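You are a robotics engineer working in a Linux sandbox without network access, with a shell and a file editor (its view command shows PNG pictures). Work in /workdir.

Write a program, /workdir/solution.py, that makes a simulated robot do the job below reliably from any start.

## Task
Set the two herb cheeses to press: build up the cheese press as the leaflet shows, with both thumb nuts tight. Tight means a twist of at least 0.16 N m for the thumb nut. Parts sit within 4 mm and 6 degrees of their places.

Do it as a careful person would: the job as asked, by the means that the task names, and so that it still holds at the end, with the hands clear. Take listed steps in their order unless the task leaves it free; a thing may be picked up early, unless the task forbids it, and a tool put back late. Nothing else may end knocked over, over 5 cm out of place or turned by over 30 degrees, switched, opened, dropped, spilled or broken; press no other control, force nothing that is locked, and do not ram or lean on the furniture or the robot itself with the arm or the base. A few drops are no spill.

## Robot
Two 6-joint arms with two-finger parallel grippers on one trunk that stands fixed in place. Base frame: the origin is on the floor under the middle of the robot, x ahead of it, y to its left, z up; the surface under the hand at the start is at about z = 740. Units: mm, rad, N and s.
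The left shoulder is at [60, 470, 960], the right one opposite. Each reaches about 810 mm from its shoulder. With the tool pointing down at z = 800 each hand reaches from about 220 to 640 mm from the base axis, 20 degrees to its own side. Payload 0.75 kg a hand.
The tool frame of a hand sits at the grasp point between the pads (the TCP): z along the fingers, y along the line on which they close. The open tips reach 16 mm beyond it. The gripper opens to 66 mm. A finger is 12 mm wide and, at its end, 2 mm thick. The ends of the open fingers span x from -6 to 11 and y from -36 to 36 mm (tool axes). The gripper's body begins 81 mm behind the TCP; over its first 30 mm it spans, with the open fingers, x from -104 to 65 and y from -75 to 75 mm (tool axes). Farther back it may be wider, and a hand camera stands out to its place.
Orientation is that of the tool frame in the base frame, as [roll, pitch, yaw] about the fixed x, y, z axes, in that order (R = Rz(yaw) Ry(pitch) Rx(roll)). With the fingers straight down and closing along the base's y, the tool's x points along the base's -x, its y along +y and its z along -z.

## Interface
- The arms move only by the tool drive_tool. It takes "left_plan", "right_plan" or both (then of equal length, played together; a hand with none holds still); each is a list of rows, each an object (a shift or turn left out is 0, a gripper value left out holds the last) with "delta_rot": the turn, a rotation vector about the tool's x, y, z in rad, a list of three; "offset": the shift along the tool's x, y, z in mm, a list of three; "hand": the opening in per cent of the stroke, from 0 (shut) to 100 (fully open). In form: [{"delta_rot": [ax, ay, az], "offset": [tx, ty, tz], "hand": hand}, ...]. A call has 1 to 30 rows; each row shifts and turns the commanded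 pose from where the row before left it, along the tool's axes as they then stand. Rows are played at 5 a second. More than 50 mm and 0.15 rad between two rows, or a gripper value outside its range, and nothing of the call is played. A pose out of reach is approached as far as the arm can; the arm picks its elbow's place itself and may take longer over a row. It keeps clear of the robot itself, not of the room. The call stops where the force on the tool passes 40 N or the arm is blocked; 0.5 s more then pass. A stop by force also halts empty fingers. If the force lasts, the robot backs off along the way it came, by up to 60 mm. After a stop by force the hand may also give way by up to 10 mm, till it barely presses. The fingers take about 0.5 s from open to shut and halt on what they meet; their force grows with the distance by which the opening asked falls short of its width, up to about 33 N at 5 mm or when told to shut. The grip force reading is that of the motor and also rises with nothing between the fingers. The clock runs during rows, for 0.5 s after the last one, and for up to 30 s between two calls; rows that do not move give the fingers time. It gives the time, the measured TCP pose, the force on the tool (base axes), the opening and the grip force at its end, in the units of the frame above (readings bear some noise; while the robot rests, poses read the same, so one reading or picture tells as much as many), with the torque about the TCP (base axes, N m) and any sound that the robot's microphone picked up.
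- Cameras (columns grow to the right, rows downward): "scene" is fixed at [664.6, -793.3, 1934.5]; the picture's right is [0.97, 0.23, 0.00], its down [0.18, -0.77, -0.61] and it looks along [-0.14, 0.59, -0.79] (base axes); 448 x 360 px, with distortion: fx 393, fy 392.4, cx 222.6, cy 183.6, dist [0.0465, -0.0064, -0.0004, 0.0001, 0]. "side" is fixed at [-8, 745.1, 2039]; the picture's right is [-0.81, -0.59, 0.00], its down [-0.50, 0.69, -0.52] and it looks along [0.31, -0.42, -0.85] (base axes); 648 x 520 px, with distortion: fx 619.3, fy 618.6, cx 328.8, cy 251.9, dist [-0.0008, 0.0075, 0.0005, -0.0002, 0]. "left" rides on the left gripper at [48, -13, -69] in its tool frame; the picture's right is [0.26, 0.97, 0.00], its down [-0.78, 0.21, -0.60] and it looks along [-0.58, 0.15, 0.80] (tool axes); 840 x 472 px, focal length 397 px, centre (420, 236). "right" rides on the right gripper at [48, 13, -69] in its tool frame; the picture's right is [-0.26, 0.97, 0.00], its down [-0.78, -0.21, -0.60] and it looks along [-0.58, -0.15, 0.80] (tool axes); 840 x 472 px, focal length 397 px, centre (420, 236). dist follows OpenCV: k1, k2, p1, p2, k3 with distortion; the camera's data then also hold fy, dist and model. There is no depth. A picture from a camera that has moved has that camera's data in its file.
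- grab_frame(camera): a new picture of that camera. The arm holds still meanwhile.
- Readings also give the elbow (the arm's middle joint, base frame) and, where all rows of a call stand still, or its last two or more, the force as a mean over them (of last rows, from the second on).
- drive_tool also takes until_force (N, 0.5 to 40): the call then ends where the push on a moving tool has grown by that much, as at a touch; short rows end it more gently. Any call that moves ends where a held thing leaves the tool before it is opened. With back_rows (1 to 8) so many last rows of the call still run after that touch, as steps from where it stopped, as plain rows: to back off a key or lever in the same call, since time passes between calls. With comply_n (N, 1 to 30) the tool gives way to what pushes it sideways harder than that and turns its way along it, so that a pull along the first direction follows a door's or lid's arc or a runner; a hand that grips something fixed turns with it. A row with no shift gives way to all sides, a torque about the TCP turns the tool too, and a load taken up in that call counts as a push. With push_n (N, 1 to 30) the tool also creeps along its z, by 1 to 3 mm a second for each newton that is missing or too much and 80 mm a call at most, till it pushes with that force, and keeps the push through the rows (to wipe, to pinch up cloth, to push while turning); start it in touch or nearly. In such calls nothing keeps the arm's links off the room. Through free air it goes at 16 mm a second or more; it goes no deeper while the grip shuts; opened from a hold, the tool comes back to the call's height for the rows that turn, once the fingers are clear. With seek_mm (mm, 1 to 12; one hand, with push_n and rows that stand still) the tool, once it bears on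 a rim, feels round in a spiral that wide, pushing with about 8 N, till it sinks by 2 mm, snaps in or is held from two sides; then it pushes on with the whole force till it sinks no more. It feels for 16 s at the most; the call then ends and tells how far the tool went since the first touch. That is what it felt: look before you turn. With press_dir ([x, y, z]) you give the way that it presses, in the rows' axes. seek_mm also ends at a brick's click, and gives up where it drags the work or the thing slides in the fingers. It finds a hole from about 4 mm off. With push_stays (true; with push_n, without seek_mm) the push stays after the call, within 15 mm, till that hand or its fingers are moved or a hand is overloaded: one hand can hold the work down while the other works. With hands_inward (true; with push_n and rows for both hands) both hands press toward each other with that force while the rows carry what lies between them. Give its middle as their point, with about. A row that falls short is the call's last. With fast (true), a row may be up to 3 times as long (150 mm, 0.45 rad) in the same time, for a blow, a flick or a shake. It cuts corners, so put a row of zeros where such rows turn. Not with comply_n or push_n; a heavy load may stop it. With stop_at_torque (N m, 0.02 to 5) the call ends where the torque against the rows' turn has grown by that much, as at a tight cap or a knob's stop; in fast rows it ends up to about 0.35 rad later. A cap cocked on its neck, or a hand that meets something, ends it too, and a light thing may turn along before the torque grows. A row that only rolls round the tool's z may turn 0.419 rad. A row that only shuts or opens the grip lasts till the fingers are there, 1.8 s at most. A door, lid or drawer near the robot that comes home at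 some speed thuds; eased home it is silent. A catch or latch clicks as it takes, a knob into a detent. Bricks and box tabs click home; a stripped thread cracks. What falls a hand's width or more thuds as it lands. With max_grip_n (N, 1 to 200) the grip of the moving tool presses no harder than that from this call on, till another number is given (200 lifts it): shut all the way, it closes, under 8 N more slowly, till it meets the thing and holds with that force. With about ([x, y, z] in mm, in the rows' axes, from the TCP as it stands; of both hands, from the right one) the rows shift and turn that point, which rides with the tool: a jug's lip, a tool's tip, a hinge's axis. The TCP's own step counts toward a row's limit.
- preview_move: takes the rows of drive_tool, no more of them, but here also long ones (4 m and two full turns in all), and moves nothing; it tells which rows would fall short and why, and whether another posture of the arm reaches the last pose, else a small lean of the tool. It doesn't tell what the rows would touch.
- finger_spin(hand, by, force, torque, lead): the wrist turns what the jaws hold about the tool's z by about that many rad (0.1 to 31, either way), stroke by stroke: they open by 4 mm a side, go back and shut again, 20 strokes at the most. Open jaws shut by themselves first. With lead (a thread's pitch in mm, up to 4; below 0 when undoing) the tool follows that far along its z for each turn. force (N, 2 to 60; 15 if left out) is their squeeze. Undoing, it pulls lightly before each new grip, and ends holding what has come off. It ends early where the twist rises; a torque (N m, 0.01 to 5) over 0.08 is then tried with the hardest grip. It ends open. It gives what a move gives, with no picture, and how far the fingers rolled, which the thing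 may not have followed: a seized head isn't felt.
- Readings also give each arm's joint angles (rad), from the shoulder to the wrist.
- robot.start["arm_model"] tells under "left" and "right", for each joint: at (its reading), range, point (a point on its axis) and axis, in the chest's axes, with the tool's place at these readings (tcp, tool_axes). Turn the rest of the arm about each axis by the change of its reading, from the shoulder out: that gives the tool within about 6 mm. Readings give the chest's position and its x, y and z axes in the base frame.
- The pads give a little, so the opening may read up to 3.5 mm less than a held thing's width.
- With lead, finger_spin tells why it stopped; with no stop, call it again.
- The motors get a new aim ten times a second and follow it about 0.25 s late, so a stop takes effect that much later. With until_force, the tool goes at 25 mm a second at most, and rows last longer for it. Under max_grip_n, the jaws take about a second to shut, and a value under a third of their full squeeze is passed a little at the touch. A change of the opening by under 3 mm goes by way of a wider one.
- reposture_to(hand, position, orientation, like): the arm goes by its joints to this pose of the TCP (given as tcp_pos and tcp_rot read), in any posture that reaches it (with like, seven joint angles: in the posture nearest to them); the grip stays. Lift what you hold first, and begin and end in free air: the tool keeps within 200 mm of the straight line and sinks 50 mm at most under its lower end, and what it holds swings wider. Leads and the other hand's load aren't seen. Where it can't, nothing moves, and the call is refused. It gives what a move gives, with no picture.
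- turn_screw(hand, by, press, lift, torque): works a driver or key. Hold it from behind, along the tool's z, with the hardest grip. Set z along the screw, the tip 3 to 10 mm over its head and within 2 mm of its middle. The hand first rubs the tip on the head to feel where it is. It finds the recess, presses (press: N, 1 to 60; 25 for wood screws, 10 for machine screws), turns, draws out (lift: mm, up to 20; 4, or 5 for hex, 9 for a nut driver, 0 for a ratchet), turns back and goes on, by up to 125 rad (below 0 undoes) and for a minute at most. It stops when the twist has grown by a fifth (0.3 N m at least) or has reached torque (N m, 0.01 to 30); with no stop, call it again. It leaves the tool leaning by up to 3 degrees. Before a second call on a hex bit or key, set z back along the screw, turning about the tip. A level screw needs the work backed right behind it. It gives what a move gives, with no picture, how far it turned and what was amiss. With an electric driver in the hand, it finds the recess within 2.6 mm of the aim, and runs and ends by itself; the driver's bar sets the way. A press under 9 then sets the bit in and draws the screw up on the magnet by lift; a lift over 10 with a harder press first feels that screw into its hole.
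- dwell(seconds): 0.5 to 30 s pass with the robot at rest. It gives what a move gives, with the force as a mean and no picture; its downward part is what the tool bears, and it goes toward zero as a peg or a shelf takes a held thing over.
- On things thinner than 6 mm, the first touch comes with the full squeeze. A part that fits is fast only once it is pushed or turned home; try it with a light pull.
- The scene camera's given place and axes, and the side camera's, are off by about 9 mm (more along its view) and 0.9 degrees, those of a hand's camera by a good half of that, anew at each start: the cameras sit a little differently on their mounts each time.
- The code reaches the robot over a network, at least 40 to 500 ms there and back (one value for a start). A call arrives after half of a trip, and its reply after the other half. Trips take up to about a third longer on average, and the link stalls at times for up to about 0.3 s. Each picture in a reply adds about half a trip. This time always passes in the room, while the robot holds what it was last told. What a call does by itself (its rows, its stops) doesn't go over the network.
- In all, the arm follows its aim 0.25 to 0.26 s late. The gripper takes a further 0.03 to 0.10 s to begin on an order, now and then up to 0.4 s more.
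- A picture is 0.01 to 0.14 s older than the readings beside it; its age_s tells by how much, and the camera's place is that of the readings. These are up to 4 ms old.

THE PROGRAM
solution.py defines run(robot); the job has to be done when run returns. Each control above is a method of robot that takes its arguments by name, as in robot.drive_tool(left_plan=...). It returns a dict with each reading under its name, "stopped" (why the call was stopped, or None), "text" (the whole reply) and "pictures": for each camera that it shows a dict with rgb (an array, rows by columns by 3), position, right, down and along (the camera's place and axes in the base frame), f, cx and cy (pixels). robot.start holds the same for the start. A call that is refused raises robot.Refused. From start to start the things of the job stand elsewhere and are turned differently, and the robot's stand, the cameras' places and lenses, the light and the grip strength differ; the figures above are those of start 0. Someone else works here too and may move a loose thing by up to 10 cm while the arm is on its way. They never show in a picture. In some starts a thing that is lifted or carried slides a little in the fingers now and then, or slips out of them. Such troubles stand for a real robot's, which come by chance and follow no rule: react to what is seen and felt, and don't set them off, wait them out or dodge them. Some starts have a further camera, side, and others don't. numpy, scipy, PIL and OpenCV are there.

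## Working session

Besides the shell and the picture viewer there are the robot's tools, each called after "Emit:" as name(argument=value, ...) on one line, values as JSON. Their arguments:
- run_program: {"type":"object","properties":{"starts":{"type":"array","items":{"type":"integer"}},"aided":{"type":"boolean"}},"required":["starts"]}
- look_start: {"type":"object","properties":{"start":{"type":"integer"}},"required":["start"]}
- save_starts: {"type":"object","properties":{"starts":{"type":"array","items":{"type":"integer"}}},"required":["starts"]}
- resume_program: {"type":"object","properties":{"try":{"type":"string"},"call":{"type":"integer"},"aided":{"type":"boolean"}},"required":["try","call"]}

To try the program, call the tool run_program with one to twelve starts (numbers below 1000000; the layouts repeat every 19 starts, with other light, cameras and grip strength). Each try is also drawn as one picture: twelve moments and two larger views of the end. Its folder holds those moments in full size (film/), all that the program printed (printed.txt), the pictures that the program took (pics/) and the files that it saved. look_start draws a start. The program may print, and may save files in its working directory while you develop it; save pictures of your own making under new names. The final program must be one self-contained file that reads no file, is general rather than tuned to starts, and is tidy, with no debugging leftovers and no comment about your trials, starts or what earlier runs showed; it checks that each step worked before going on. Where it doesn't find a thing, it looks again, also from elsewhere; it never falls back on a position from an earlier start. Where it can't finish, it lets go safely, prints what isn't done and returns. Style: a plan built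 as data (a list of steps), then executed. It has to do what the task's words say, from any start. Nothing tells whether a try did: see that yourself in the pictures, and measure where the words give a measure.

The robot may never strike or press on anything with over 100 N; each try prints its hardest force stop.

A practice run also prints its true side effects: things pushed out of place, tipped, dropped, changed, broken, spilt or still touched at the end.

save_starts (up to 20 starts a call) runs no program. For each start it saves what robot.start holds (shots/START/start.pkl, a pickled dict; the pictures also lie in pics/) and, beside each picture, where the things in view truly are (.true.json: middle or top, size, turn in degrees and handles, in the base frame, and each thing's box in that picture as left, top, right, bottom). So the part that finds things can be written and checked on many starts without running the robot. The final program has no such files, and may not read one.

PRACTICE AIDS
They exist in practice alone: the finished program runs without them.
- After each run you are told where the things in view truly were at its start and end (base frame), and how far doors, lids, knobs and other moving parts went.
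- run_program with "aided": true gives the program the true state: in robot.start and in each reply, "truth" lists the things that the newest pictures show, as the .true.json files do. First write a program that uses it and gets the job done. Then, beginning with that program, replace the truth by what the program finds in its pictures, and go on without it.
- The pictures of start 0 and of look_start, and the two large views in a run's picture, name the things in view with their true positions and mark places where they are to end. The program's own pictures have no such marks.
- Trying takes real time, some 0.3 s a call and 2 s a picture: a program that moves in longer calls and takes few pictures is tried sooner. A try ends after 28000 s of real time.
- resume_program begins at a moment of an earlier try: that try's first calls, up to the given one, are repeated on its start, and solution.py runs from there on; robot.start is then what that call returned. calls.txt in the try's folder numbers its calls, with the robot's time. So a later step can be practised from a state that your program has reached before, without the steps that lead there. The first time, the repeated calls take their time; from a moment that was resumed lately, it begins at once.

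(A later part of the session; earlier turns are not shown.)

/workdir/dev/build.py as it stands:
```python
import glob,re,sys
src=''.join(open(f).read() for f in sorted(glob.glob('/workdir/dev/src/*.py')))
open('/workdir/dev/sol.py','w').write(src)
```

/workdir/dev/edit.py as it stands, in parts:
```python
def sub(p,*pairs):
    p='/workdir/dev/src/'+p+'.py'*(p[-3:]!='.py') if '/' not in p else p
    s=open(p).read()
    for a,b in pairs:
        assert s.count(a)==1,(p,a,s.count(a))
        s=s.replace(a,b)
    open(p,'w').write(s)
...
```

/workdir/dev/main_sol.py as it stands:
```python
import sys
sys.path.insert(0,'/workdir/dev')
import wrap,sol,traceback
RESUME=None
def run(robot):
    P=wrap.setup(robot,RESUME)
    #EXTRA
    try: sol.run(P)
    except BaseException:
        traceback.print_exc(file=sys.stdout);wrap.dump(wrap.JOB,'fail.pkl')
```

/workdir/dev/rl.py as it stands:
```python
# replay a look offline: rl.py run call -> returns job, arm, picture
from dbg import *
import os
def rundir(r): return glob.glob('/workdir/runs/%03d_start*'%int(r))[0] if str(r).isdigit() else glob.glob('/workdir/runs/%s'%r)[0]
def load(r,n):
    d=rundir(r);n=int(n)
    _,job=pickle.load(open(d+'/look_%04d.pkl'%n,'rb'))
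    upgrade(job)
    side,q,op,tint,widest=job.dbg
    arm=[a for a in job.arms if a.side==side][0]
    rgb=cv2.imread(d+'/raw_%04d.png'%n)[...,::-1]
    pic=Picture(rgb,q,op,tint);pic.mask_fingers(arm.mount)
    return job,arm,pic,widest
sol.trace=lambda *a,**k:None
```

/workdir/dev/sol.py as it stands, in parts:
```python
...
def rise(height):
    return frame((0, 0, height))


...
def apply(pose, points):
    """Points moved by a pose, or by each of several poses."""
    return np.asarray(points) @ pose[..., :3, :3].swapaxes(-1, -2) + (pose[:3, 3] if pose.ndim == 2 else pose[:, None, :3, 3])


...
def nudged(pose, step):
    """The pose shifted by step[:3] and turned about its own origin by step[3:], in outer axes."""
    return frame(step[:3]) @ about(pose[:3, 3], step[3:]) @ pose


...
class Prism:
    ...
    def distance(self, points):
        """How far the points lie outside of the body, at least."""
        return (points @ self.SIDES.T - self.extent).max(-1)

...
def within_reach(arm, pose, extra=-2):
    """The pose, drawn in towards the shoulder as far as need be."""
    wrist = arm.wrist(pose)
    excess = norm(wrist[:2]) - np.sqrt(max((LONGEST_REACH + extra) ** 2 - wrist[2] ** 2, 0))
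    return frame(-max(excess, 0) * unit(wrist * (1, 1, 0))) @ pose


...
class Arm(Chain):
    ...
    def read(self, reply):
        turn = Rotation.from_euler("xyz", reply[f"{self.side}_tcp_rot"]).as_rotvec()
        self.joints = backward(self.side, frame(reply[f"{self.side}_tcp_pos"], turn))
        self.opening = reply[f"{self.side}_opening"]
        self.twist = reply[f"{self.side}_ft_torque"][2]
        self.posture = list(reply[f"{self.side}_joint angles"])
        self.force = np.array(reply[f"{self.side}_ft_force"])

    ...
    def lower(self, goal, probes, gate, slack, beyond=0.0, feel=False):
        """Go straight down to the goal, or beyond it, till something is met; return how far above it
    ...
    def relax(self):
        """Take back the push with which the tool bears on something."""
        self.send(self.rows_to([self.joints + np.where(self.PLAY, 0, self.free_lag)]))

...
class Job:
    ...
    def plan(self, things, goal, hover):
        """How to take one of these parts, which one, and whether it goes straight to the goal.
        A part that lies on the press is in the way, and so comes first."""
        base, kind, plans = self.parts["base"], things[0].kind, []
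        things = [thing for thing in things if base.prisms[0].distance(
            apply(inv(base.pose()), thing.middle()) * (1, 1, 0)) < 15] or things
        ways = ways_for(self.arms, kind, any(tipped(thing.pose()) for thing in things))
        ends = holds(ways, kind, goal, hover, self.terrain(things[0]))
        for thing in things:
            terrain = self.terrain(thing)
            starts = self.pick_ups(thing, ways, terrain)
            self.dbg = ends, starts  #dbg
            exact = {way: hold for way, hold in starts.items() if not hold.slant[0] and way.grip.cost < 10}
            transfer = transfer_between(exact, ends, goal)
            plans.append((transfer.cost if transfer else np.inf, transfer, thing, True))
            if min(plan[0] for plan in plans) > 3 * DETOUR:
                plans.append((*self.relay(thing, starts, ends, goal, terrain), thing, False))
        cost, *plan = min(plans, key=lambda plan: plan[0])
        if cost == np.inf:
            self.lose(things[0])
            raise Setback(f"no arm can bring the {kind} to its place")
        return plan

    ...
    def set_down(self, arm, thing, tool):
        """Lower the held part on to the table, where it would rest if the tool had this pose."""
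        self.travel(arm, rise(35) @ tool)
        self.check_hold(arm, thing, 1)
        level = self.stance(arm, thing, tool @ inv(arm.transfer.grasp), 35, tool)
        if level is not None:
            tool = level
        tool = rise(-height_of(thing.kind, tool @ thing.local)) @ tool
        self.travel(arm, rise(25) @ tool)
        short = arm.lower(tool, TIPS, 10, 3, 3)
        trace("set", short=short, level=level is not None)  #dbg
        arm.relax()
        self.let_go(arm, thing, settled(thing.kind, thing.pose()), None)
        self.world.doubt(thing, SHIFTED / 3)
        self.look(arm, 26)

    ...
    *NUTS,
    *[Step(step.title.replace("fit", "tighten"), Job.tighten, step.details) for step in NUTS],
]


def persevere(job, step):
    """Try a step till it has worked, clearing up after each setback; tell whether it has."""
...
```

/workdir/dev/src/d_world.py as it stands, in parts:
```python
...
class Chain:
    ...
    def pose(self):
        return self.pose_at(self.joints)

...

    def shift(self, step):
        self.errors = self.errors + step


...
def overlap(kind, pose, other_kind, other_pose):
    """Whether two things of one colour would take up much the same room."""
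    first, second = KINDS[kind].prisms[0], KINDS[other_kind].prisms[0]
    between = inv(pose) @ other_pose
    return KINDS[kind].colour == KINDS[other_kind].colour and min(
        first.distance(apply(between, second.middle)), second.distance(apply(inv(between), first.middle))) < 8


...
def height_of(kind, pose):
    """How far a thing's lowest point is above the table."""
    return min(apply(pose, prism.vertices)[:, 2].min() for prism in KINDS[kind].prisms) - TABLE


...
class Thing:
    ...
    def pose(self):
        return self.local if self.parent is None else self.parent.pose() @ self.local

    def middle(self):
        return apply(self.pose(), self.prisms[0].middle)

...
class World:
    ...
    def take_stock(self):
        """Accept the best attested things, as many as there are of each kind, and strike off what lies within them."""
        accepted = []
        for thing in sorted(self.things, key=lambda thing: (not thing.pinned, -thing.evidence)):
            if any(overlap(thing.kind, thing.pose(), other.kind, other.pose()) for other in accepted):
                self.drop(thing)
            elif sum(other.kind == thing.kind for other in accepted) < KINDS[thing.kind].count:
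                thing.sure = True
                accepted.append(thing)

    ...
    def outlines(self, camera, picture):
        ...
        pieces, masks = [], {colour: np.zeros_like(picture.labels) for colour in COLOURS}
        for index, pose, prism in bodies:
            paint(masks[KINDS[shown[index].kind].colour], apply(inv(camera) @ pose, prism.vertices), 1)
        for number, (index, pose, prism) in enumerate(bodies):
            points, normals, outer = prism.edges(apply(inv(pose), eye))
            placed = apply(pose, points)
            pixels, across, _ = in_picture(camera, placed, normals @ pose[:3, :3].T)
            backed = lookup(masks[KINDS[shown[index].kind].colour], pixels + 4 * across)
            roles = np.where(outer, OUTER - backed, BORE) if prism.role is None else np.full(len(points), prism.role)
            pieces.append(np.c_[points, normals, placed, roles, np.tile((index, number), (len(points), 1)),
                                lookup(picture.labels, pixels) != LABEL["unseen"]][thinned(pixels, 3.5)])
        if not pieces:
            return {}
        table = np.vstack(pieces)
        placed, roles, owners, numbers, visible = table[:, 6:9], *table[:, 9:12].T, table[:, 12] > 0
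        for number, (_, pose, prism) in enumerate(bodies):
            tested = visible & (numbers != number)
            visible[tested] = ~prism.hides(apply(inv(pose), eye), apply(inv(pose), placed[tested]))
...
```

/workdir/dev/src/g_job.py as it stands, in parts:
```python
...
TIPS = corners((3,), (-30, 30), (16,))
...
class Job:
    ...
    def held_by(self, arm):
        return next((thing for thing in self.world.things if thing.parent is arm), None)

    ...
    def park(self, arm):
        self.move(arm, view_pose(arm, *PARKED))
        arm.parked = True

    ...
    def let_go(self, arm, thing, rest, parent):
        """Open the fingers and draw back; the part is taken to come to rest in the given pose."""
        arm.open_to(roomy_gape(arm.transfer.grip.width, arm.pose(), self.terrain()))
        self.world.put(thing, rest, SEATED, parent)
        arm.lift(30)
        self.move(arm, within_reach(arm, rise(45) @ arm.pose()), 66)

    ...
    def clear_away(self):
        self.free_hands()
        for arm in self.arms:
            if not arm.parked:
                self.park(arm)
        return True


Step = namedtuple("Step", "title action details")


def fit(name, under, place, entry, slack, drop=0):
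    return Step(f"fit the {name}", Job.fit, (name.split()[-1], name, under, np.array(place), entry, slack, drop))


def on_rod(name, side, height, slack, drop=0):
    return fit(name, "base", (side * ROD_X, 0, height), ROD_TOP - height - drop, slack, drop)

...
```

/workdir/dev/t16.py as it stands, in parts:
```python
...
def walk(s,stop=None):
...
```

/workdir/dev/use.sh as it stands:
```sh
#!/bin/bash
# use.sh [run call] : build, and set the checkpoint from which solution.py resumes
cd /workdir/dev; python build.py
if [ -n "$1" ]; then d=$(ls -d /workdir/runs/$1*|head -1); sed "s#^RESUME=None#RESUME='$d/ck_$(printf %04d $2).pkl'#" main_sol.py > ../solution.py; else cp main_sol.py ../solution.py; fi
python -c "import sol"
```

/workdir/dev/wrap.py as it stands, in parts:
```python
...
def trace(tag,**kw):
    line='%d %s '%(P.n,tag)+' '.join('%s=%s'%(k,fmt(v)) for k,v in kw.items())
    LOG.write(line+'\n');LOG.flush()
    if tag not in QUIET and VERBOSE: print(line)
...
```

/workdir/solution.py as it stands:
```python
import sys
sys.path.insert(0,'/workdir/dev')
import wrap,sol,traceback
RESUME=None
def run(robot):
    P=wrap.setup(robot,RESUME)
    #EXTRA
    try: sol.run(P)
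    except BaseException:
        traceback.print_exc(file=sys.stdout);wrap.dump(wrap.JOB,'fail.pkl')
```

```bash
cd /workdir/dev; cat src/c_vision.py; cat edit.py rs.py; cat /tmp/st.py /tmp/hist.py /tmp/pl.sh
```

```text
# ---------------------------------------------------------------------------- pictures

FOCAL, CENTRE, SIZE = 397.1, np.array([419.5, 235.5]), np.array([840, 472])

# Colours as the log of red and of blue over green, taken against the table's.
SHADES = [  # name, middle, spread, range of the log of brightness
    ("table", (0.0, 0.0), (0.04, 0.06), (-1.3, 9)), ("pale", (0.16, 0.08), (0.04, 0.07), (-0.6, 9)),
    ("dark", (0.15, 0.12), (0.1, 0.1), (-9, -0.6)), ("red", (1.3, -0.15), (0.28, 0.2), (-9, 9)),
    ("tan", (0.41, -0.32), (0.07, 0.16), (-1.4, 9)), ("tan", (0.38, -1.2), (0.1, 0.3), (-1.8, 9)),
    ("blue", (-0.8, 0.62), (0.22, 0.08), (-9, 9)), ("blue", (-0.36, 0.85), (0.16, 0.14), (-9, 9)),
]
COLOURS = ["pale", "dark", "red", "tan", "blue"]
LABEL = {name: number for number, name in enumerate(["table", *COLOURS, "unseen"])}
TABLE_TINT = np.array([-0.1, -0.165, 5.2])


def pixels_of(points):
    """Pixels of points that are given in the camera's frame."""
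    return points[..., :2] / np.maximum(points[..., 2:], 1.0) * FOCAL + CENTRE


def rays_of(camera, pixels):
    return np.c_[(pixels - CENTRE) / FOCAL, np.ones(len(pixels))] @ camera[:3, :3].T


def on_level(camera, pixels, height):
    """Where the pixels' rays meet a level plane."""
    rays = rays_of(camera, pixels)
    return camera[:3, 3] + rays * (height - camera[2, 3]) / np.minimum(rays[:, 2:], -1e-3)


def lookup(image, pixels, *layers):
    columns, rows = (np.clip(np.rint(pixels[..., i]).astype(int), 0, SIZE[i] - 1) for i in (0, 1))
    return image[(rows, columns, *layers)]


def paint(mask, points, value):
    """Fill the convex hull of points that are given in the camera's frame."""
    points = points[points[:, 2] > 4]
    if len(points) > 2:
        cv2.fillConvexPoly(mask, cv2.convexHull(pixels_of(points).round().astype(np.int32)), value)


def profiles(image, pixels, normals, steps):
    grid = (pixels[:, None] + normals[:, None] * steps[None, :, None]).astype(np.float32)
    return cv2.remap(image, grid[..., 0], grid[..., 1], cv2.INTER_LINEAR, borderMode=cv2.BORDER_REPLICATE)


def peaks(strength, steps, windows, least):
    """The strongest peak near the middle of each row, and whether it is a real one."""
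    best = (strength * np.exp(-0.5 * (steps / windows[:, None]) ** 2)
            * (abs(steps) <= windows[:, None] + 0.5))[:, 1:-1].argmax(1) + 1
    before, top, after = (strength[np.arange(len(best)), best + i] for i in (-1, 0, 1))
    fine = np.clip(0.5 * (before - after) / np.minimum(before - 2 * top + after, -1e-6), -1, 1)
    return steps[best] + fine * (steps[1] - steps[0]), (top > least) & (top >= np.maximum(before, after))


class Picture:
    """A hand camera's picture with its colour labels and the arm's readings at that moment."""

    def __init__(self, rgb, joints, opening, tint):
        self.joints, self.opening, self.camera = joints, opening, None
        self.image = cv2.GaussianBlur(rgb.astype(np.float32), (0, 0), 0.7)
        red, green, blue = cv2.split(np.log(self.image + 8))
        tones = [red - green, blue - green, green]
        sparse = np.stack([tone[::4, ::4].ravel() for tone in tones], 1)
        if tint is None:  # the table is the greenest of the large areas
            greys = sparse[(norm(sparse[:, :2] - TABLE_TINT[:2], axis=1) < 0.3) & (abs(sparse[:, 2] - TABLE_TINT[2]) < 0.7)]
            tint = np.median(greys[greys[:, 0] <= np.percentile(greys[:, 0], 25)], 0)
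        for spread in (0.08, 0.05):
            like = (norm(sparse[:, :2] - tint[:2], axis=1) < spread) & (abs(sparse[:, 2] - tint[2]) < 0.5)
            if like.sum() > 1200:
                tint = np.median(sparse[like], 0)
        self.tint = tint
        reds, blues, light = (tone - np.float32(level) for tone, level in zip(tones, tint))
        misfit = np.stack([abs(reds - middle[0]) / spread[0] + abs(blues - middle[1]) / spread[1]
                           + np.float32(50) * ((light < least) | (light > most))
                           for _, middle, spread, (least, most) in SHADES])
        self.labels = np.array([LABEL[shade[0]] for shade in SHADES], np.uint8)[misfit.argmin(0)]
        self.labels[(self.labels == LABEL["table"]) & (self.image[..., 0] > 250)] = LABEL["pale"]  # overexposed

    def mask_fingers(self, mount):
        mask = np.zeros_like(self.labels)
        for piece in finger_pieces(self.opening):
            paint(mask, apply(inv(mount), piece), 1)
        mask = cv2.dilate(mask, np.ones((9, 9), np.uint8))
        mask[:3] = mask[-3:] = mask[:, :3] = mask[:, -3:] = 1
        self.labels[mask > 0] = LABEL["unseen"]

    def edge_distances(self):
        """For each of eight directions, every pixel's distance from an edge with that normal."""
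        shades = self.image - 0.6 * self.image.mean(2, keepdims=True)
        slopes = np.array([cv2.Sobel(shades, -1, *order, scale=8) for order in ((1, 0), (0, 1))])
        slopes = np.take_along_axis(slopes, norm(slopes, axis=0).argmax(2)[None, ..., None], 3)[..., 0].astype(np.int16)
        plain, normals = cv2.Canny(*slopes, 90, 130, L2gradient=True) == 0, np.arctan2(slopes[1], slopes[0])
        return np.dstack([cv2.distanceTransform((plain | (abs(np.sin(normals - angle)) > 0.35)).astype(np.uint8),
                                                cv2.DIST_L2, 3) for angle in np.arange(8) * np.pi / 8])

    def sharp_edges(self, pixels, normals, windows, senses, ending):
        """Offsets along the normals to the nearest change of colour or brightness. Where a sense is given,
        the brightness must change that way; where a colour is to end, edges within it count for less."""
        steps = np.arange(-windows.max() - 1.5, windows.max() + 1.6, 0.5)
        shades = profiles(self.image, pixels, normals, steps)
        change = shades[:, 2:] - shades[:, :-2]
        brightening = change.mean(2)
        strength = norm(change - 0.6 * brightening[..., None], axis=2) * (brightening * senses[:, None] >= 0)
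        beyond = lookup(self.labels, pixels[:, None] + normals[:, None] * (steps[None, 1:-1, None] + 2.5))
        strength *= np.where(beyond == ending[:, None], 0.4, 1)
        return peaks(strength, steps[1:-1], windows, np.where(senses, 1.7, 2.5))

    def colour_edges(self, pixels, normals, windows, colours):
        """Offsets along the normals to the nearest place where a colour ends."""
        steps = np.arange(-round(windows.max()) - 4.5, round(windows.max()) + 5)
        labels = lookup(self.labels, pixels[:, None] + normals[:, None] * steps[None, :, None])
        inside = labels == colours[:, None]
        outside = np.where(labels == LABEL["table"], 1, 0.7 * (~inside & (labels != LABEL["unseen"])))
        count = len(steps) - 5
        strength = (sum(inside[:, i:i + count] for i in range(3)) * sum(outside[:, i:i + count] for i in range(3, 6)))
        return peaks(strength / 9, steps[2:-3] + 0.5, windows, 0.4)


def robust_step(slopes, offsets, scale, information, pull):
    """One Gauss-Newton step that discounts outliers, with the information that results.
    Columns of the slopes beyond the state are biases of unit spread, which are eliminated."""
    size = len(pull)
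    prior = np.eye(slopes.shape[1])
    prior[:size, :size] = information
    step, pull = np.zeros(len(prior)), np.pad(pull, (0, len(prior) - size))
    for _ in range(4):
        weights = 0.3 / (scale ** 2 + (offsets - slopes @ step) ** 2)
        total = prior + slopes.T @ (slopes * weights[:, None])
        step = np.linalg.solve(total, slopes.T @ (weights * offsets) + pull)
    return step[:size], total[:size, :size] - total[:size, size:] @ inv(total[size:, size:]) @ total[size:, :size]


def in_picture(camera, points, normals):
    """Pixels of edge points, the edges' normals there, and pixels per mm of the points' motion."""
    local, across = (points - camera[:3, 3]) @ camera[:3, :3], normals @ camera[:3, :2]
    gain = FOCAL / np.maximum(local[:, 2], 1) / np.maximum(norm(across, axis=1), 1e-3)
    return pixels_of(local), unit(across), normals * gain[:, None]


def motion_slopes(points, gradients, origin, axes):
    """Pixels per mm and per rad of a shift and a turn about the origin, given in these axes."""
    return np.c_[gradients @ axes, cross(points - origin, gradients) @ axes]


def find_mount(pictures, nominal):
    """The camera's true place on the hand, from the outlines of the open fingers."""
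    lines = np.array([[(7.8, 2.2, 16.5), (14.2, 15.7, -15)], [(-2, 0, 16.5), (7.8, 0, 16.5)],
                      [(-2, 0, 16.5), (-13.2, 3, -15)]]) + (0, pictures[0].opening / 2, 0)
    lines = np.vstack([lines, lines * (1, -1, 1)])
    points = np.vstack([np.linspace(*line, 16)[1:-1] for line in lines])
    along = np.repeat(lines[:, 1] - lines[:, 0], 14, 0)
    core = np.repeat([lines[:3].mean((0, 1)), lines[3:].mean((0, 1))], 42, 0)
    brightness = np.median([picture.image.max(2) for picture in pictures], 0)
    information = np.diag(np.r_[4, 4, 11, [0.45 * DEG] * 3] ** -2.0)
    results = []
    for x, y, depth in corners((-5, 5), (-5, 5), (-22, -7, 7, 20)):
        error = np.array([x, y, depth, 0, 0, 0])
        for window in (45, 30, 16, 8, 4, 2, 2):
            mount = nominal @ frame(error[:3], error[3:])
            normals = unit(cross(along, points - mount[:3, 3]))
            normals *= np.sign(((points - core) * normals).sum(1))[:, None]
            pixels, across, gradients = in_picture(mount, points, normals)
            steps = np.arange(-window - 1.5, window + 1.6, 0.5)
            shades = profiles(brightness, pixels, across, steps)
            offsets, found = peaks(shades[:, 2:] - shades[:, :-2], steps[1:-1], np.full(len(points), window), 8)
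            slopes = -motion_slopes(points, gradients, mount[:3, 3], mount[:3, :3])
            error += robust_step(slopes[found], offsets[found], max(window / 4, 0.3), information,
                                 -information @ error)[0]
        results.append(((found & (abs(offsets) < 1)).sum(), nominal @ frame(error[:3], error[3:])))
    find_mount.dbg = sorted(r[0] for r in results)[::-1]  #dbg
    return max(results, key=lambda result: result[0])[1]


def blobs_of(mask):
    """The contours of a mask's patches, without specks and threads."""
    mask = cv2.morphologyEx(mask.astype(np.uint8), cv2.MORPH_CLOSE, np.ones((3, 3), np.uint8))
    mask = cv2.morphologyEx(mask, cv2.MORPH_OPEN, np.ones((5, 5), np.uint8))
    contours = cv2.findContours(mask, cv2.RETR_EXTERNAL, cv2.CHAIN_APPROX_NONE)[0]
    return [contour[:, 0].astype(np.float32) for contour in contours if len(contour) >= 20]


def landmarks(picture, camera):
    """Kind and middle pixel of each patch that is wholly in view and has the size of a known thing."""
    cut = cv2.dilate((picture.labels == LABEL["unseen"]).astype(np.uint8), np.ones((7, 7), np.uint8))
    marks = []
    for colour in COLOURS:
        for blob in blobs_of(picture.labels == LABEL[colour]):
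            ground = on_level(camera, blob, TABLE).astype(np.float32)
            moments = cv2.moments(ground[:, :2].copy())
            middle = np.array([moments["m10"], moments["m01"], TABLE * moments["m00"]]) / max(moments["m00"], 1)
            if lookup(cut, blob).mean() > 0.05 or norm(middle - camera[:3, 3]) > 750:
                continue
            misfits = {}
            for name, kind in KINDS.items():
                if kind.colour == colour:
                    shape = pixels_of(apply(inv(camera), kind.prisms[0].vertices + middle)).astype(np.float32)
                    misfits[name] = abs(np.log(cv2.contourArea(cv2.convexHull(shape)) / cv2.contourArea(blob)))
            if min(misfits.values()) < 0.5:
                marks.append((min(misfits, key=misfits.get), pixels_of(apply(inv(camera), middle))))
    return marks


def bare_outline(kind, pose, camera):
    """Pixels and normals of the line along which a thing of this kind would meet its background."""
    eye = apply(inv(pose), camera[:3, 3])
    prisms = [prism for prism in KINDS[kind].prisms if prism.role != FAINT]
    pieces = []
    for prism in prisms:
        points, normals, keep = prism.edges(eye)
        for other in prisms:
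            if other is not prism:
                keep &= ~other.hides(eye, eye + 3 * (points - eye))
        pieces.append(np.c_[points, normals][keep])
    pieces = np.vstack(pieces)
    pixels, across, _ = in_picture(camera, apply(pose, pieces[:, :3]), pieces[:, 3:] @ pose[:3, :3].T)
    keep = thinned(pixels, max(2, np.ptp(pixels, axis=0).sum() / 45))
    return pixels[keep], across[keep]


def thinned(pixels, spacing):
    """Picks points of a run so that they lie about that many pixels apart."""
    length = np.r_[0, np.cumsum(norm(np.diff(pixels, axis=0), axis=1))]
    return np.diff(length // spacing, prepend=-1) > 0


def nearness(edges, pixels, across, slack):
    """For each point of an outline: whether an edge of its direction is near, 0 to 1."""
    directions = np.rint(np.arctan2(across[:, 1], across[:, 0]) * 8 / np.pi).astype(int) % 8
    return 1 / (1 + (lookup(edges, pixels, directions) / slack) ** 4)


def contrast(labels, colour, pixels, across, slack, edges=None):
    """For each point of an outline: how well it parts the colour from a background, 0 to 1.
    Given the distances from edges, these count as well, even with the same colour behind them."""
    inner, outer = (lookup(labels, pixels + sign * slack * across) for sign in (-1, 1))
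    background = np.full(len(LABEL), 0.55)
    background[[LABEL["table"], LABEL["dark"]]] = 1, 0.85
    background[LABEL[colour]] = 0
    parting = background[outer]
    if edges is not None:
        parting = np.maximum(parting, 0.9 * nearness(edges, pixels, across, slack))
    return np.where((inner != LABEL["unseen"]) & (outer != LABEL["unseen"]), (inner == LABEL[colour]) * parting, 0.35)


def slack_for(kind, camera, point):
    """How many pixels an outline may be off in a rough match."""
    size = np.sqrt(np.prod(np.ptp(KINDS[kind].prisms[0].rim[:, :2], axis=0)))
    return max(2.5, 0.06 * size * FOCAL / apply(inv(camera), point)[2])


def score_of(kind, pose, labels, camera, edges=None):
    return contrast(labels, KINDS[kind].colour, *bare_outline(kind, pose, camera),
                    slack_for(kind, camera, pose[:3, 3]), edges).mean()


def match(kind, rest, labels, camera, blob, edges=None):
    """The best score and pose of a thing of this kind, lying in its rest pose, on a blob of pixels."""
    colour, prism = KINDS[kind].colour, KINDS[kind].prisms[0]
    height = apply(rest, prism.middle)[2]
    ground = on_level(camera, blob, height)
    heading = cv2.minAreaRect(ground[:, :2].astype(np.float32))[2] * DEG
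    turns = [0, np.pi / 2] if KINDS[kind].turns else [0]
    if abs(rest[2, 2]) < 0.9 or KINDS[kind].turns and edges is not None:
        turns = np.arange(24 // (KINDS[kind].turns or 1)) * np.pi / 12
    trials = [(ground.mean(0), heading + turn) for turn in turns]
    slack = slack_for(kind, camera, ground.mean(0))
    reach, step = np.minimum(np.ptp(blob, axis=0) / 2, 14 * slack) + slack * (1 if edges is None else 4), slack
    for swing in (7 * DEG, 3 * DEG, 1.5 * DEG, 0):
        shifts = corners(*(np.arange(-(side // step), side // step + 1) * step for side in reach), (0,))[:, :2]
        results = []
        for middle, heading in trials:
            pose = frame(middle * (1, 1, 0), (0, 0, heading)) @ rest
            pixels, across = bare_outline(kind, pose, camera)
            scores = contrast(labels, colour, pixels + shifts[:, None], across, slack, edges).mean(1)
            pixel = pixels_of(apply(inv(camera), middle)) + shifts[scores >= scores.max() - 0.01].mean(0)
            results.append((scores.max(), on_level(camera, pixel[None], height)[0], heading))
        score, middle, heading = max(results, key=lambda result: result[0])
        if score < 0.35:
            break
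        trials = [(middle, heading + turn) for turn in ((0, -swing, swing) if len(turns) > 1 else (0,))]
        reach, step = (2 * slack, 2 * slack), slack / 2
    return score, frame(middle * (1, 1, 0), (0, 0, heading)) @ rest

def sub(p,*pairs):
    p='/workdir/dev/src/'+p+'.py'*(p[-3:]!='.py') if '/' not in p else p
    s=open(p).read()
    for a,b in pairs:
        assert s.count(a)==1,(p,a,s.count(a))
        s=s.replace(a,b)
    open(p,'w').write(s)
def between(p,a,b,new):
    p='/workdir/dev/src/'+p+'.py'*(p[-3:]!='.py') if '/' not in p else p
    s=open(p).read();assert s.count(a)==1,(a,s.count(a))
    i=s.index(a);j=s.index(b,i+1) if b else len(s)
    open(p,'w').write(s[:i]+new+s[j:])
# replay the survey of a recorded run; compare with the truth
from rl import *
import json,sys,io
def camera_of(f):
    j=json.load(open(f));M=np.eye(4);R=np.array([j['right'],j['down'],j['along']]).T
    u,_,v=np.linalg.svd(R);M[:3,:3]=u@v;M[:3,3]=j['position'];return M
def recorded(r):
    d=rundir(r);raws=sorted(glob.glob(d+'/raw_*.png'));js=sorted(f for f in glob.glob(d+'/pics/*.json') if '/000_' not in f)
    js.sort(key=lambda f:int(f.split('/')[-1].split('_')[0]))
    mounts={}
    for raw,j in zip(raws,js):
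        f=raw.replace('raw_','look_').replace('.png','.pkl')
        side=j.split('_')[-1][:-5]
        if side not in mounts and os.path.exists(f):
            s,q,*_=pickle.load(open(f,'rb'))[1].dbg;assert s==side
            mounts[side]=inv(forward(side,q))@camera_of(j)
    out=[]
    for raw,j in zip(raws,js):
        side=j.split('_')[-1][:-5]
        out.append((int(raw[-8:-4]),side,backward(side,camera_of(j)@inv(mounts.get(side,MOUNTS[side]))),raw))
    return out
class R: start=None
def survey(r,skip=0):
    rec=recorded(r)[skip:];job=pickle.load(open(sorted(glob.glob(rundir(r)+'/ck_*.pkl'))[0],'rb'))[1]
    old=job.arms;job=Job.__new__(Job);job.arms=old
    for a in old: Chain.__init__(a,a.side)
    job.world,job.clutter,job.parts=World(job.arms),Clutter(),{}
    it=iter(rec);job.shown=[]
    def picture(arm):
        n,side,q,raw=next(it);assert side==arm.side,(n,side)
        arm.joints=q;p=Picture(cv2.imread(raw)[...,::-1],q,66.,arm.tint);arm.tint=p.tint if arm.tint is None else arm.tint;p.n=n;return p
    Arm.picture=picture;job.travel=lambda *a,**k:None
    sides=iter([x[1] for x in rec[16:]])
    sol.vantages=lambda arms,*a,**k:(([x for x in arms if x.side==s][0],None) for s in sides)
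    sol.before_look=lambda *a:None
    sol.show=lambda job,arm,pic:job.shown.append((pic.n,overlay(job.world,arm,pic))) if KEEP else None
    try: job.survey()
    except Setback as e: print('SETBACK',e)
    return job
KEEP=False
def middle(t):
    V=np.vstack([p.vertices for p in t.prisms]);return apply(t.pose(),(V.min(0)+V.max(0))/2)
def compare(job,r):
    T={}
    for f in sorted(glob.glob('/workdir/shots/%d/pics/*.true.json'%(int(r.split('start')[1])%19))):
        j=json.load(open(f))
        for t in j if isinstance(j,list) else j['things']: T[t['name'],tuple(t['centre'])]=t
    T=list(T.values());rows=[];extra=[]
    for t in job.world.things:
        c=[x for x in T if x['name'].split()[-1]==t.kind];x=min(c,key=lambda x:norm(x['centre']-middle(t))) if c else None
        if x is None or norm(x['centre']-middle(t))>40: extra.append((t.kind,middle(t).round().tolist(),round(t.evidence,1)))
        else: rows.append((t,np.array(x['centre']),middle(t)))
    A=np.array([x[1][:2] for x in rows]);B=np.array([x[2][:2] for x in rows]);a,b=A-A.mean(0),B-B.mean(0)
    th=np.arctan2((b[:,0]*a[:,1]-b[:,1]*a[:,0]).sum(),(a*b).sum());E=a-b@spin(th)[:2,:2].T
    e=norm(E,axis=1);w=np.argsort(-e)[:3]
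    print(r,'n',len(rows),'rms %.1f'%np.sqrt((e**2).mean()),'base',[E[i].round(1) for i,x in enumerate(rows) if x[0].kind=='base'],'worst',[(rows[i][0].kind,round(float(e[i]),1)) for i in w],'extra',extra,
          np.round(job.parts['base'].sighting,2) if job.parts else '',flush=True)
if __name__=='__main__':
    for s in sys.argv[1:]:
        r=s if '_' in s else '032_start'+s
        t=time.process_time();compare(survey(r),r)
import glob,re,sys,collections
stat=collections.defaultdict(list)
for pat in sys.argv[1:]:
  for d in sorted(glob.glob('/workdir/runs/%s_*'%pat)):
    cur=None;rec=None
    for l in open(d+'/trace.txt'):
        p=l.split()
        if len(p)<2 or not p[0].isdigit(): continue
        if p[1]=='step':
            if rec: rec['n']=int(p[0])-rec['s'];stat[cur].append(rec)
            cur=re.search(r'name=(.*) t=',l).group(1).replace('first ','').replace('second ','');rec=dict(s=int(p[0]),j=0,pl=0,sb=0,d=d[-7:])
        elif rec:
            if p[1]=='jiggle': rec['j']+=1
            if p[1]=='placed': rec['pl']+=1
            if p[1]=='SETBACK': rec['sb']+=1
for k,v in stat.items():
    print(k,len(v),'calls',sorted(r['n'] for r in v)[len(v)//2],'| jig/placed/setbacks:',' '.join('%s:%d/%d/%d'%(r['d'].split('t')[-1],r['j'],r['pl'],r['sb']) for r in v if r['j'] or r['pl']>1 or r['sb']))
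import glob,pickle,numpy as np,re,sys
for d in sorted(glob.glob('/workdir/runs/%s_*'%sys.argv[1])):
    ev={}
    for l in open(d+'/trace.txt'):
        p=l.split()
        if len(p)>1 and p[1]=='placed': ev[int(p[0])]='P'
        if len(p)>1 and p[1]=='step': ev[int(p[0])]='|'+re.search(r'name=(.*) t=',l).group(1).split()[-1][:3]
    out=[];prev=None
    for f in sorted(glob.glob(d+'/tr_*.pkl')):
        n=int(f[-8:-4]);T=pickle.load(open(f,'rb'))
        b=[x for x in T if x['name'].endswith('base')];g=[x for x in T if x['name'].endswith('grid')]
        if b and g:
            b=b[0];a=np.radians(b['yaw']);R=np.array([[np.cos(a),np.sin(a)],[-np.sin(a),np.cos(a)]])
            o=R@(np.array(g[0]['centre'][:2])-b['centre'][:2])
            if np.linalg.norm(o)<10 and g[0]['centre'][2]<780:
                s='(%.0f,%.0f)'%tuple(o+0.0)
                if prev is None or np.linalg.norm(o-prev)>0.5: out.append(s)
                prev=o
        if n in ev and prev is not None: out.append(ev[n])
        if ev.get(n)=='|spr': break
    print(d[-7:],' '.join(out))
cd /workdir/dev
(SHIFT="$1" OMP_NUM_THREADS=1 timeout 570 python t16.py 0 1 2 3 4 5 6 7 8 9 > /tmp/p1.txt 2>&1 &  SHIFT="$1" OMP_NUM_THREADS=1 timeout 570 python t16.py 10 11 12 13 14 15 16 17 18 > /tmp/p2.txt 2>&1; wait); cat /tmp/p1.txt /tmp/p2.txt | python -c "
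import sys,re
for l in sys.stdin:
    p=l.split();print(*p[:2],*[x for x in p[2:] if 'FAIL' in x or '>' in x or 'EARLY' in x or 'none' in x or (x[:3]!='arc' and int(re.search(r'/(\d+)',x).group(1))>14)])"
```

```bash
cd /workdir/dev; cp -r src src_bak8; cat > /tmp/e.py <<'EOF'
import sys
sys.path.insert(0,'/workdir/dev')
from edit import *
sub('d_world',('''        """Accept the best attested things, as many as there are of each kind, and strike off what lies within them."""
        accepted = []
        for thing in sorted(self.things, key=lambda thing: (not thing.pinned, -thing.evidence)):
            if any(overlap(thing.kind, thing.pose(), other.kind, other.pose()) for other in accepted):
''','''        """Accept the best attested things, as many as there are of each kind, and strike off their doubles."""
        accepted = []
        for thing in sorted(self.things, key=lambda thing: (not thing.pinned, -thing.evidence)):
            if any(KINDS[thing.kind].colour == KINDS[other.kind].colour
                   and other.prisms[0].distance(apply(inv(other.pose()), thing.middle()) * (1, 1, 0) + other.prisms[0].middle) < 2
                   for other in accepted):
'''))
sub('g_job',('''                self.park(arm)
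        return True

''','''                self.park(arm)
        return True

    def abandon(self):
        """As a last resort, lower what is held till it meets something, and let go of it there."""
        for arm in self.arms:
            if thing := self.held_by(arm):
                arm.lower(within_reach(arm, rise(-height_of(thing.kind, thing.pose())) @ arm.pose()), TIPS, 10, 3, 3)
                arm.relax()
                self.let_go(arm, thing, thing.pose(), None)
        return self.clear_away()

'''))
EOF
python /tmp/e.py; sed -n '/^def persevere/,$p' src/g_job.py
```

```text
def persevere(job, step):
    """Try a step till it has worked, clearing up after each setback; tell whether it has."""
    setbacks, upset = [], False
    for _ in range(ATTEMPTS):
        try:
            if upset:
                job.recover()
            upset = False
            if step.action(job, *step.details):
                return True
        except Exception as setback:
            print(f"Setback while trying to {step.title}: {setback}")
            failed(setback)  #dbg
            setbacks.append(str(setback))
            upset = True
            if setbacks.count(setbacks[-1]) == REPEATS:
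                break
    return False


def run(robot):
    job, to_do = Job(robot), list(PLAN)
    job, to_do = resume(job, to_do)  #dbg
    while to_do and persevere(job, to_do[0]):
        to_do.pop(0)
        checkpoint(job, to_do)  #dbg
    if not persevere(job, Step("clear the hands", Job.clear_away, ())):
        print("The hands could not be cleared.")
    print("Not done: " + "; ".join(step.title for step in to_do) if to_do else "The cheeses are set to press.")
```

```bash
cd /workdir/dev; cat > /tmp/e.py <<'EOF'
import sys
sys.path.insert(0,'/workdir/dev')
from edit import *
sub('d_world',('''            if any(KINDS[thing.kind].colour == KINDS[other.kind].colour
                   and other.prisms[0].distance(apply(inv(other.pose()), thing.middle()) * (1, 1, 0) + other.prisms[0].middle) < 2
                   for other in accepted):
''','''            if any(KINDS[thing.kind].colour == KINDS[other.kind].colour and other.distance_from_footprint(thing) < 2
                   for other in accepted):
'''),('''    def shift(self, step):
        self.local = nudged(self.local, step)
''','''    def distance_from_footprint(self, other):
        """How far another thing's middle lies outside of the ground that this one covers."""
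        body = self.prisms[0]
        return body.distance(apply(inv(self.pose()), other.middle()) * (1, 1, 0) + body.middle)

    def shift(self, step):
        self.local = nudged(self.local, step)
'''))
sub('g_job',('''        things = [thing for thing in things if base.prisms[0].distance(
            apply(inv(base.pose()), thing.middle()) * (1, 1, 0)) < 15] or things
''','''        things = [thing for thing in things if base.distance_from_footprint(thing) < 15] or things
'''),('''    if not persevere(job, Step("clear the hands", Job.clear_away, ())):
        print(''','''    if not any(persevere(job, step) for step in ENDINGS):
        print('''),('''    *[Step(step.title.replace("fit", "tighten"), Job.tighten, step.details) for step in NUTS],
]
''','''    *[Step(step.title.replace("fit", "tighten"), Job.tighten, step.details) for step in NUTS],
]
ENDINGS = [Step("clear the hands", Job.clear_away, ()), Step("let go on the spot", Job.abandon, ())]
'''))
EOF
python /tmp/e.py; ./use.sh; export OMP_NUM_THREADS=1; (timeout 500 python rs.py 036_start41 036_start39 > /tmp/a.txt 2>&1 &  timeout 500 python rs.py 036_start42 036_start48 > /tmp/b.txt 2>&1; wait); cat /tmp/a.txt /tmp/b.txt
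```

```text
036_start41 n 16 rms 0.9 base [array([ 0.3, -0.5])] worst [('mould', 1.7), ('follower', 1.5), ('nut', 1.4)] extra [('slate', [453.0, -371.0, 744.0], np.float64(8.8))] [ 0.68  0.98  1.    1.   74.8 ]
036_start39 n 16 rms 0.8 base [array([ 0.1, -0.3])] worst [('mould', 1.4), ('tray', 1.1), ('mould', 1.0)] extra [('slate', [452.0, -292.0, 744.0], np.float64(12.9))] [ 0.83  0.95  1.    1.   85.  ]
036_start42 n 16 rms 1.4 base [array([ 0.5, -0.1])] worst [('tray', 4.9), ('washer', 1.3), ('cheese', 1.1)] extra [('slate', [452.0, -291.0, 744.0], np.float64(10.5))] [ 0.8   0.91  1.    1.   76.  ]
036_start48 n 15 rms 0.8 base [array([ 0.2, -0.7])] worst [('mould', 1.5), ('spring', 1.1), ('nut', 1.1)] extra [('slate', [500.0, -339.0, 744.0], np.float64(9.8))] [ 0.77  0.88  0.99  0.99 68.6 ]
```

```bash
cd /workdir/dev; grep -n "#dbg" src/*.py | cut -c1-150; awk 'length>125 && !/#dbg/ {print FILENAME": "FNR": "length}' src/*.py
```

```text
src/c_vision.py:175:    find_mount.dbg = sorted(r[0] for r in results)[::-1]  #dbg
src/d_world.py:385:        self.dbg = owners, roles, offsets, found, gradients, points  #dbg
src/d_world.py:614:            trace("guess", start=pose[:3, 3], at=thing.middle(), axis=thing.pose()[:3, 2], sighting=thing.sighting, gain=gain)  #db
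src/f_arm.py:101:            trace("lower", height=height, astray=astray, force=self.force)  #dbg
src/f_arm.py:130:        trace("jiggle", force=self.force)  #dbg
src/f_arm.py:141:            trace("slide", gap=here - apply(goal, point), force=self.force)  #dbg
src/f_arm.py:153:        trace("lift", moved=(self.pose() - was)[:3, 3] @ spin(self.joints[0])[:3, :3], flip=1e3 * (self.aim - self.joints - self.free
src/f_arm.py:182:            trace("wring", twist=self.twist, slid=apply(self.pose(), PAD) - start)  #dbg
src/g_job.py:83:        before_look(self, arm, picture, widest)  #dbg
src/g_job.py:88:        show(self, arm, picture)  #dbg
src/g_job.py:120:            show(self, arm, picture)  #dbg
src/g_job.py:185:                trace("examined", spot=spot, found=found and found.middle(), axis=found and found.pose()[:3, 2])  #dbg
src/g_job.py:233:            self.dbg = ends, starts  #dbg
src/g_job.py:250:        trace("hover", sighting=thing.sighting, moved=(thing.pose() - before)[:3, 3])  #dbg
src/g_job.py:275:        trace("down", short=short)  #dbg
src/g_job.py:278:            trace("shut", opening=arm.opening)  #dbg
src/g_job.py:295:        trace("held", sighting=thing.sighting, at=thing.local[:3, 3], axis=thing.local[:3, 2],  #dbg
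src/g_job.py:296:              press=pooled([part.sighting for part in self.parts.values()]))  #dbg
src/g_job.py:343:            trace("placed", short=short, error=(inv(seat()) @ thing.pose())[:3, 3], tilt=tilt_of(thing.pose()) / DEG)  #dbg
src/g_job.py:367:        trace("set", short=short, level=level is not None)  #dbg
src/g_job.py:387:        trace("seat", sighting=sighting, error=(inv(seat()) @ thing.pose())[:3, 3], home=(inv(self.parts["base"].pose()) @ thing.pose
src/g_job.py:395:        trace("doubt", hoped=sighting, rival=rival and rival.sighting, error=rival and (inv(seat()) @ rival.pose())[:3, 3])  #dbg
src/g_job.py:422:            trace("plan", arm=transfer.arm.side, cost=transfer.cost, direct=direct, tilt=transfer.tilt / DEG,  #dbg
src/g_job.py:423:                  slant=transfer.slant, at=thing.pose()[:3, 3], lie=tilt_of(thing.pose()) / DEG)  #dbg
src/g_job.py:466:        trace("nut", sighting=nut.sighting, at=nut.local[:3, 3])  #dbg
src/g_job.py:494:            trace("stroke", stopped=stopped, twist=arm.twist, force=arm.force, off=apply(arm.pose(), PAD) - apply(nut.pose(), KNOB)) 
src/g_job.py:512:        trace("arc", arm=arm.side, n=len(grasps), tilt=180 - tilt_of(grasps[0]) / DEG)  #dbg
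src/g_job.py:619:            failed(setback)  #dbg
src/g_job.py:629:    job, to_do = resume(job, to_do)  #dbg
src/g_job.py:632:        checkpoint(job, to_do)  #dbg
src/a_geometry.py: 51: 126
```

```bash
cd /workdir/dev; cat > /tmp/e.py <<'EOF'
import sys
sys.path.insert(0,'/workdir/dev')
from edit import *
sub('a_geometry',('''    return np.asarray(points) @ pose[..., :3, :3].swapaxes(-1, -2) + (pose[:3, 3] if pose.ndim == 2 else pose[:, None, :3, 3])
''','''    shift = pose[:3, 3] if pose.ndim == 2 else pose[:, None, :3, 3]
    return np.asarray(points) @ pose[..., :3, :3].swapaxes(-1, -2) + shift
'''))
sub('g_job',('''        short = arm.lower(tool, TIPS, 10, 3, 3)
        trace("set", short=short, level=level is not None)  #dbg
''','''        arm.lower(tool, TIPS, 10, 3, 3)
        trace("set", level=level is not None)  #dbg
'''))
EOF
python /tmp/e.py
cat > final.py <<'EOF'
# write the self-contained program: final.py [path]
import glob,sys,ast,collections,re
src=''.join(open(f).read() for f in sorted(glob.glob('/workdir/dev/src/*.py')))
src=''.join(l for l in src.splitlines(True) if not l.rstrip().endswith('#dbg'))
path=sys.argv[1] if len(sys.argv)>1 else '/workdir/solution.py'
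open(path,'w').write(src)
tree=ast.parse(src)
# crude lint: names defined but never read, names read but never defined
loads=collections.Counter();attrs=collections.Counter()
for n in ast.walk(tree):
    if isinstance(n,ast.Name) and isinstance(n.ctx,ast.Load): loads[n.id]+=1
    if isinstance(n,ast.Attribute) and isinstance(n.ctx,ast.Load): attrs[n.attr]+=1
defined=set(dir(__builtins__))
for n in ast.walk(tree):
    if isinstance(n,(ast.FunctionDef,ast.ClassDef)):
        defined.add(n.name)
        if not loads[n.name] and not attrs[n.name] and n.name not in('run','__init__'): print('unused def',n.name)
    if isinstance(n,ast.Name) and isinstance(n.ctx,ast.Store): defined.add(n.id)
    if isinstance(n,ast.arg): defined.add(n.arg)
    if isinstance(n,ast.alias):
        defined.add(n.asname or n.name)
        if not loads[n.asname or n.name]: print('unused import',n.name)
    if isinstance(n,ast.ExceptHandler) and n.name: defined.add(n.name)
    if isinstance(n,ast.Attribute) and isinstance(n.ctx,ast.Store) and not attrs[n.attr]: print('unused attr',n.attr)
print('undefined',[k for k in loads if k not in defined])
for n in tree.body:
    if isinstance(n,ast.Assign):
        for t in ast.walk(n):
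            if isinstance(t,ast.Name) and isinstance(t.ctx,ast.Store) and not loads[t.id]: print('unused global',t.id)
for f in ast.walk(tree):
    if isinstance(f,ast.FunctionDef):
        ld={n.id for n in ast.walk(f) if isinstance(n,ast.Name) and isinstance(n.ctx,ast.Load)}
        st={n.id for n in ast.walk(f) if isinstance(n,ast.Name) and isinstance(n.ctx,ast.Store)}|{a.arg for a in f.args.args}
        un=st-ld-{'_','self'}
        if un: print('unused local',f.name,un)
print(len(src.splitlines()),'lines, longest',max(map(len,src.splitlines())))
EOF
python final.py /tmp/final_try.py; python -c "import sys;sys.path.insert(0,'/tmp');import final_try"; ./use.sh; cat ../solution.py
```

```text
undefined []
unused global BACKED
2283 lines, longest 125
import sys
sys.path.insert(0,'/workdir/dev')
import wrap,sol,traceback
RESUME=None
def run(robot):
    P=wrap.setup(robot,RESUME)
    #EXTRA
    try: sol.run(P)
    except BaseException:
        traceback.print_exc(file=sys.stdout);wrap.dump(wrap.JOB,'fail.pkl')
```

```bash
cd /workdir/dev; cat > /tmp/e.py <<'EOF'
import sys
sys.path.insert(0,'/workdir/dev')
from edit import *
sub('d_world',('''            roles = np.where(outer, OUTER - backed, BORE) if prism.role is None else np.full(len(points), prism.role)
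''','''            roles = np.where(outer, np.where(backed, BACKED, OUTER), BORE)
            if prism.role is not None:
                roles[:] = prism.role
'''))
EOF
python /tmp/e.py; ./use.sh; OMP_NUM_THREADS=1 timeout 500 python rs.py 036_start41
```

```text
036_start41 n 16 rms 0.9 base [array([ 0.3, -0.5])] worst [('mould', 1.7), ('follower', 1.5), ('nut', 1.4)] extra [('slate', [453.0, -371.0, 744.0], np.float64(8.8))] [ 0.68  0.98  1.    1.   74.8 ]
```

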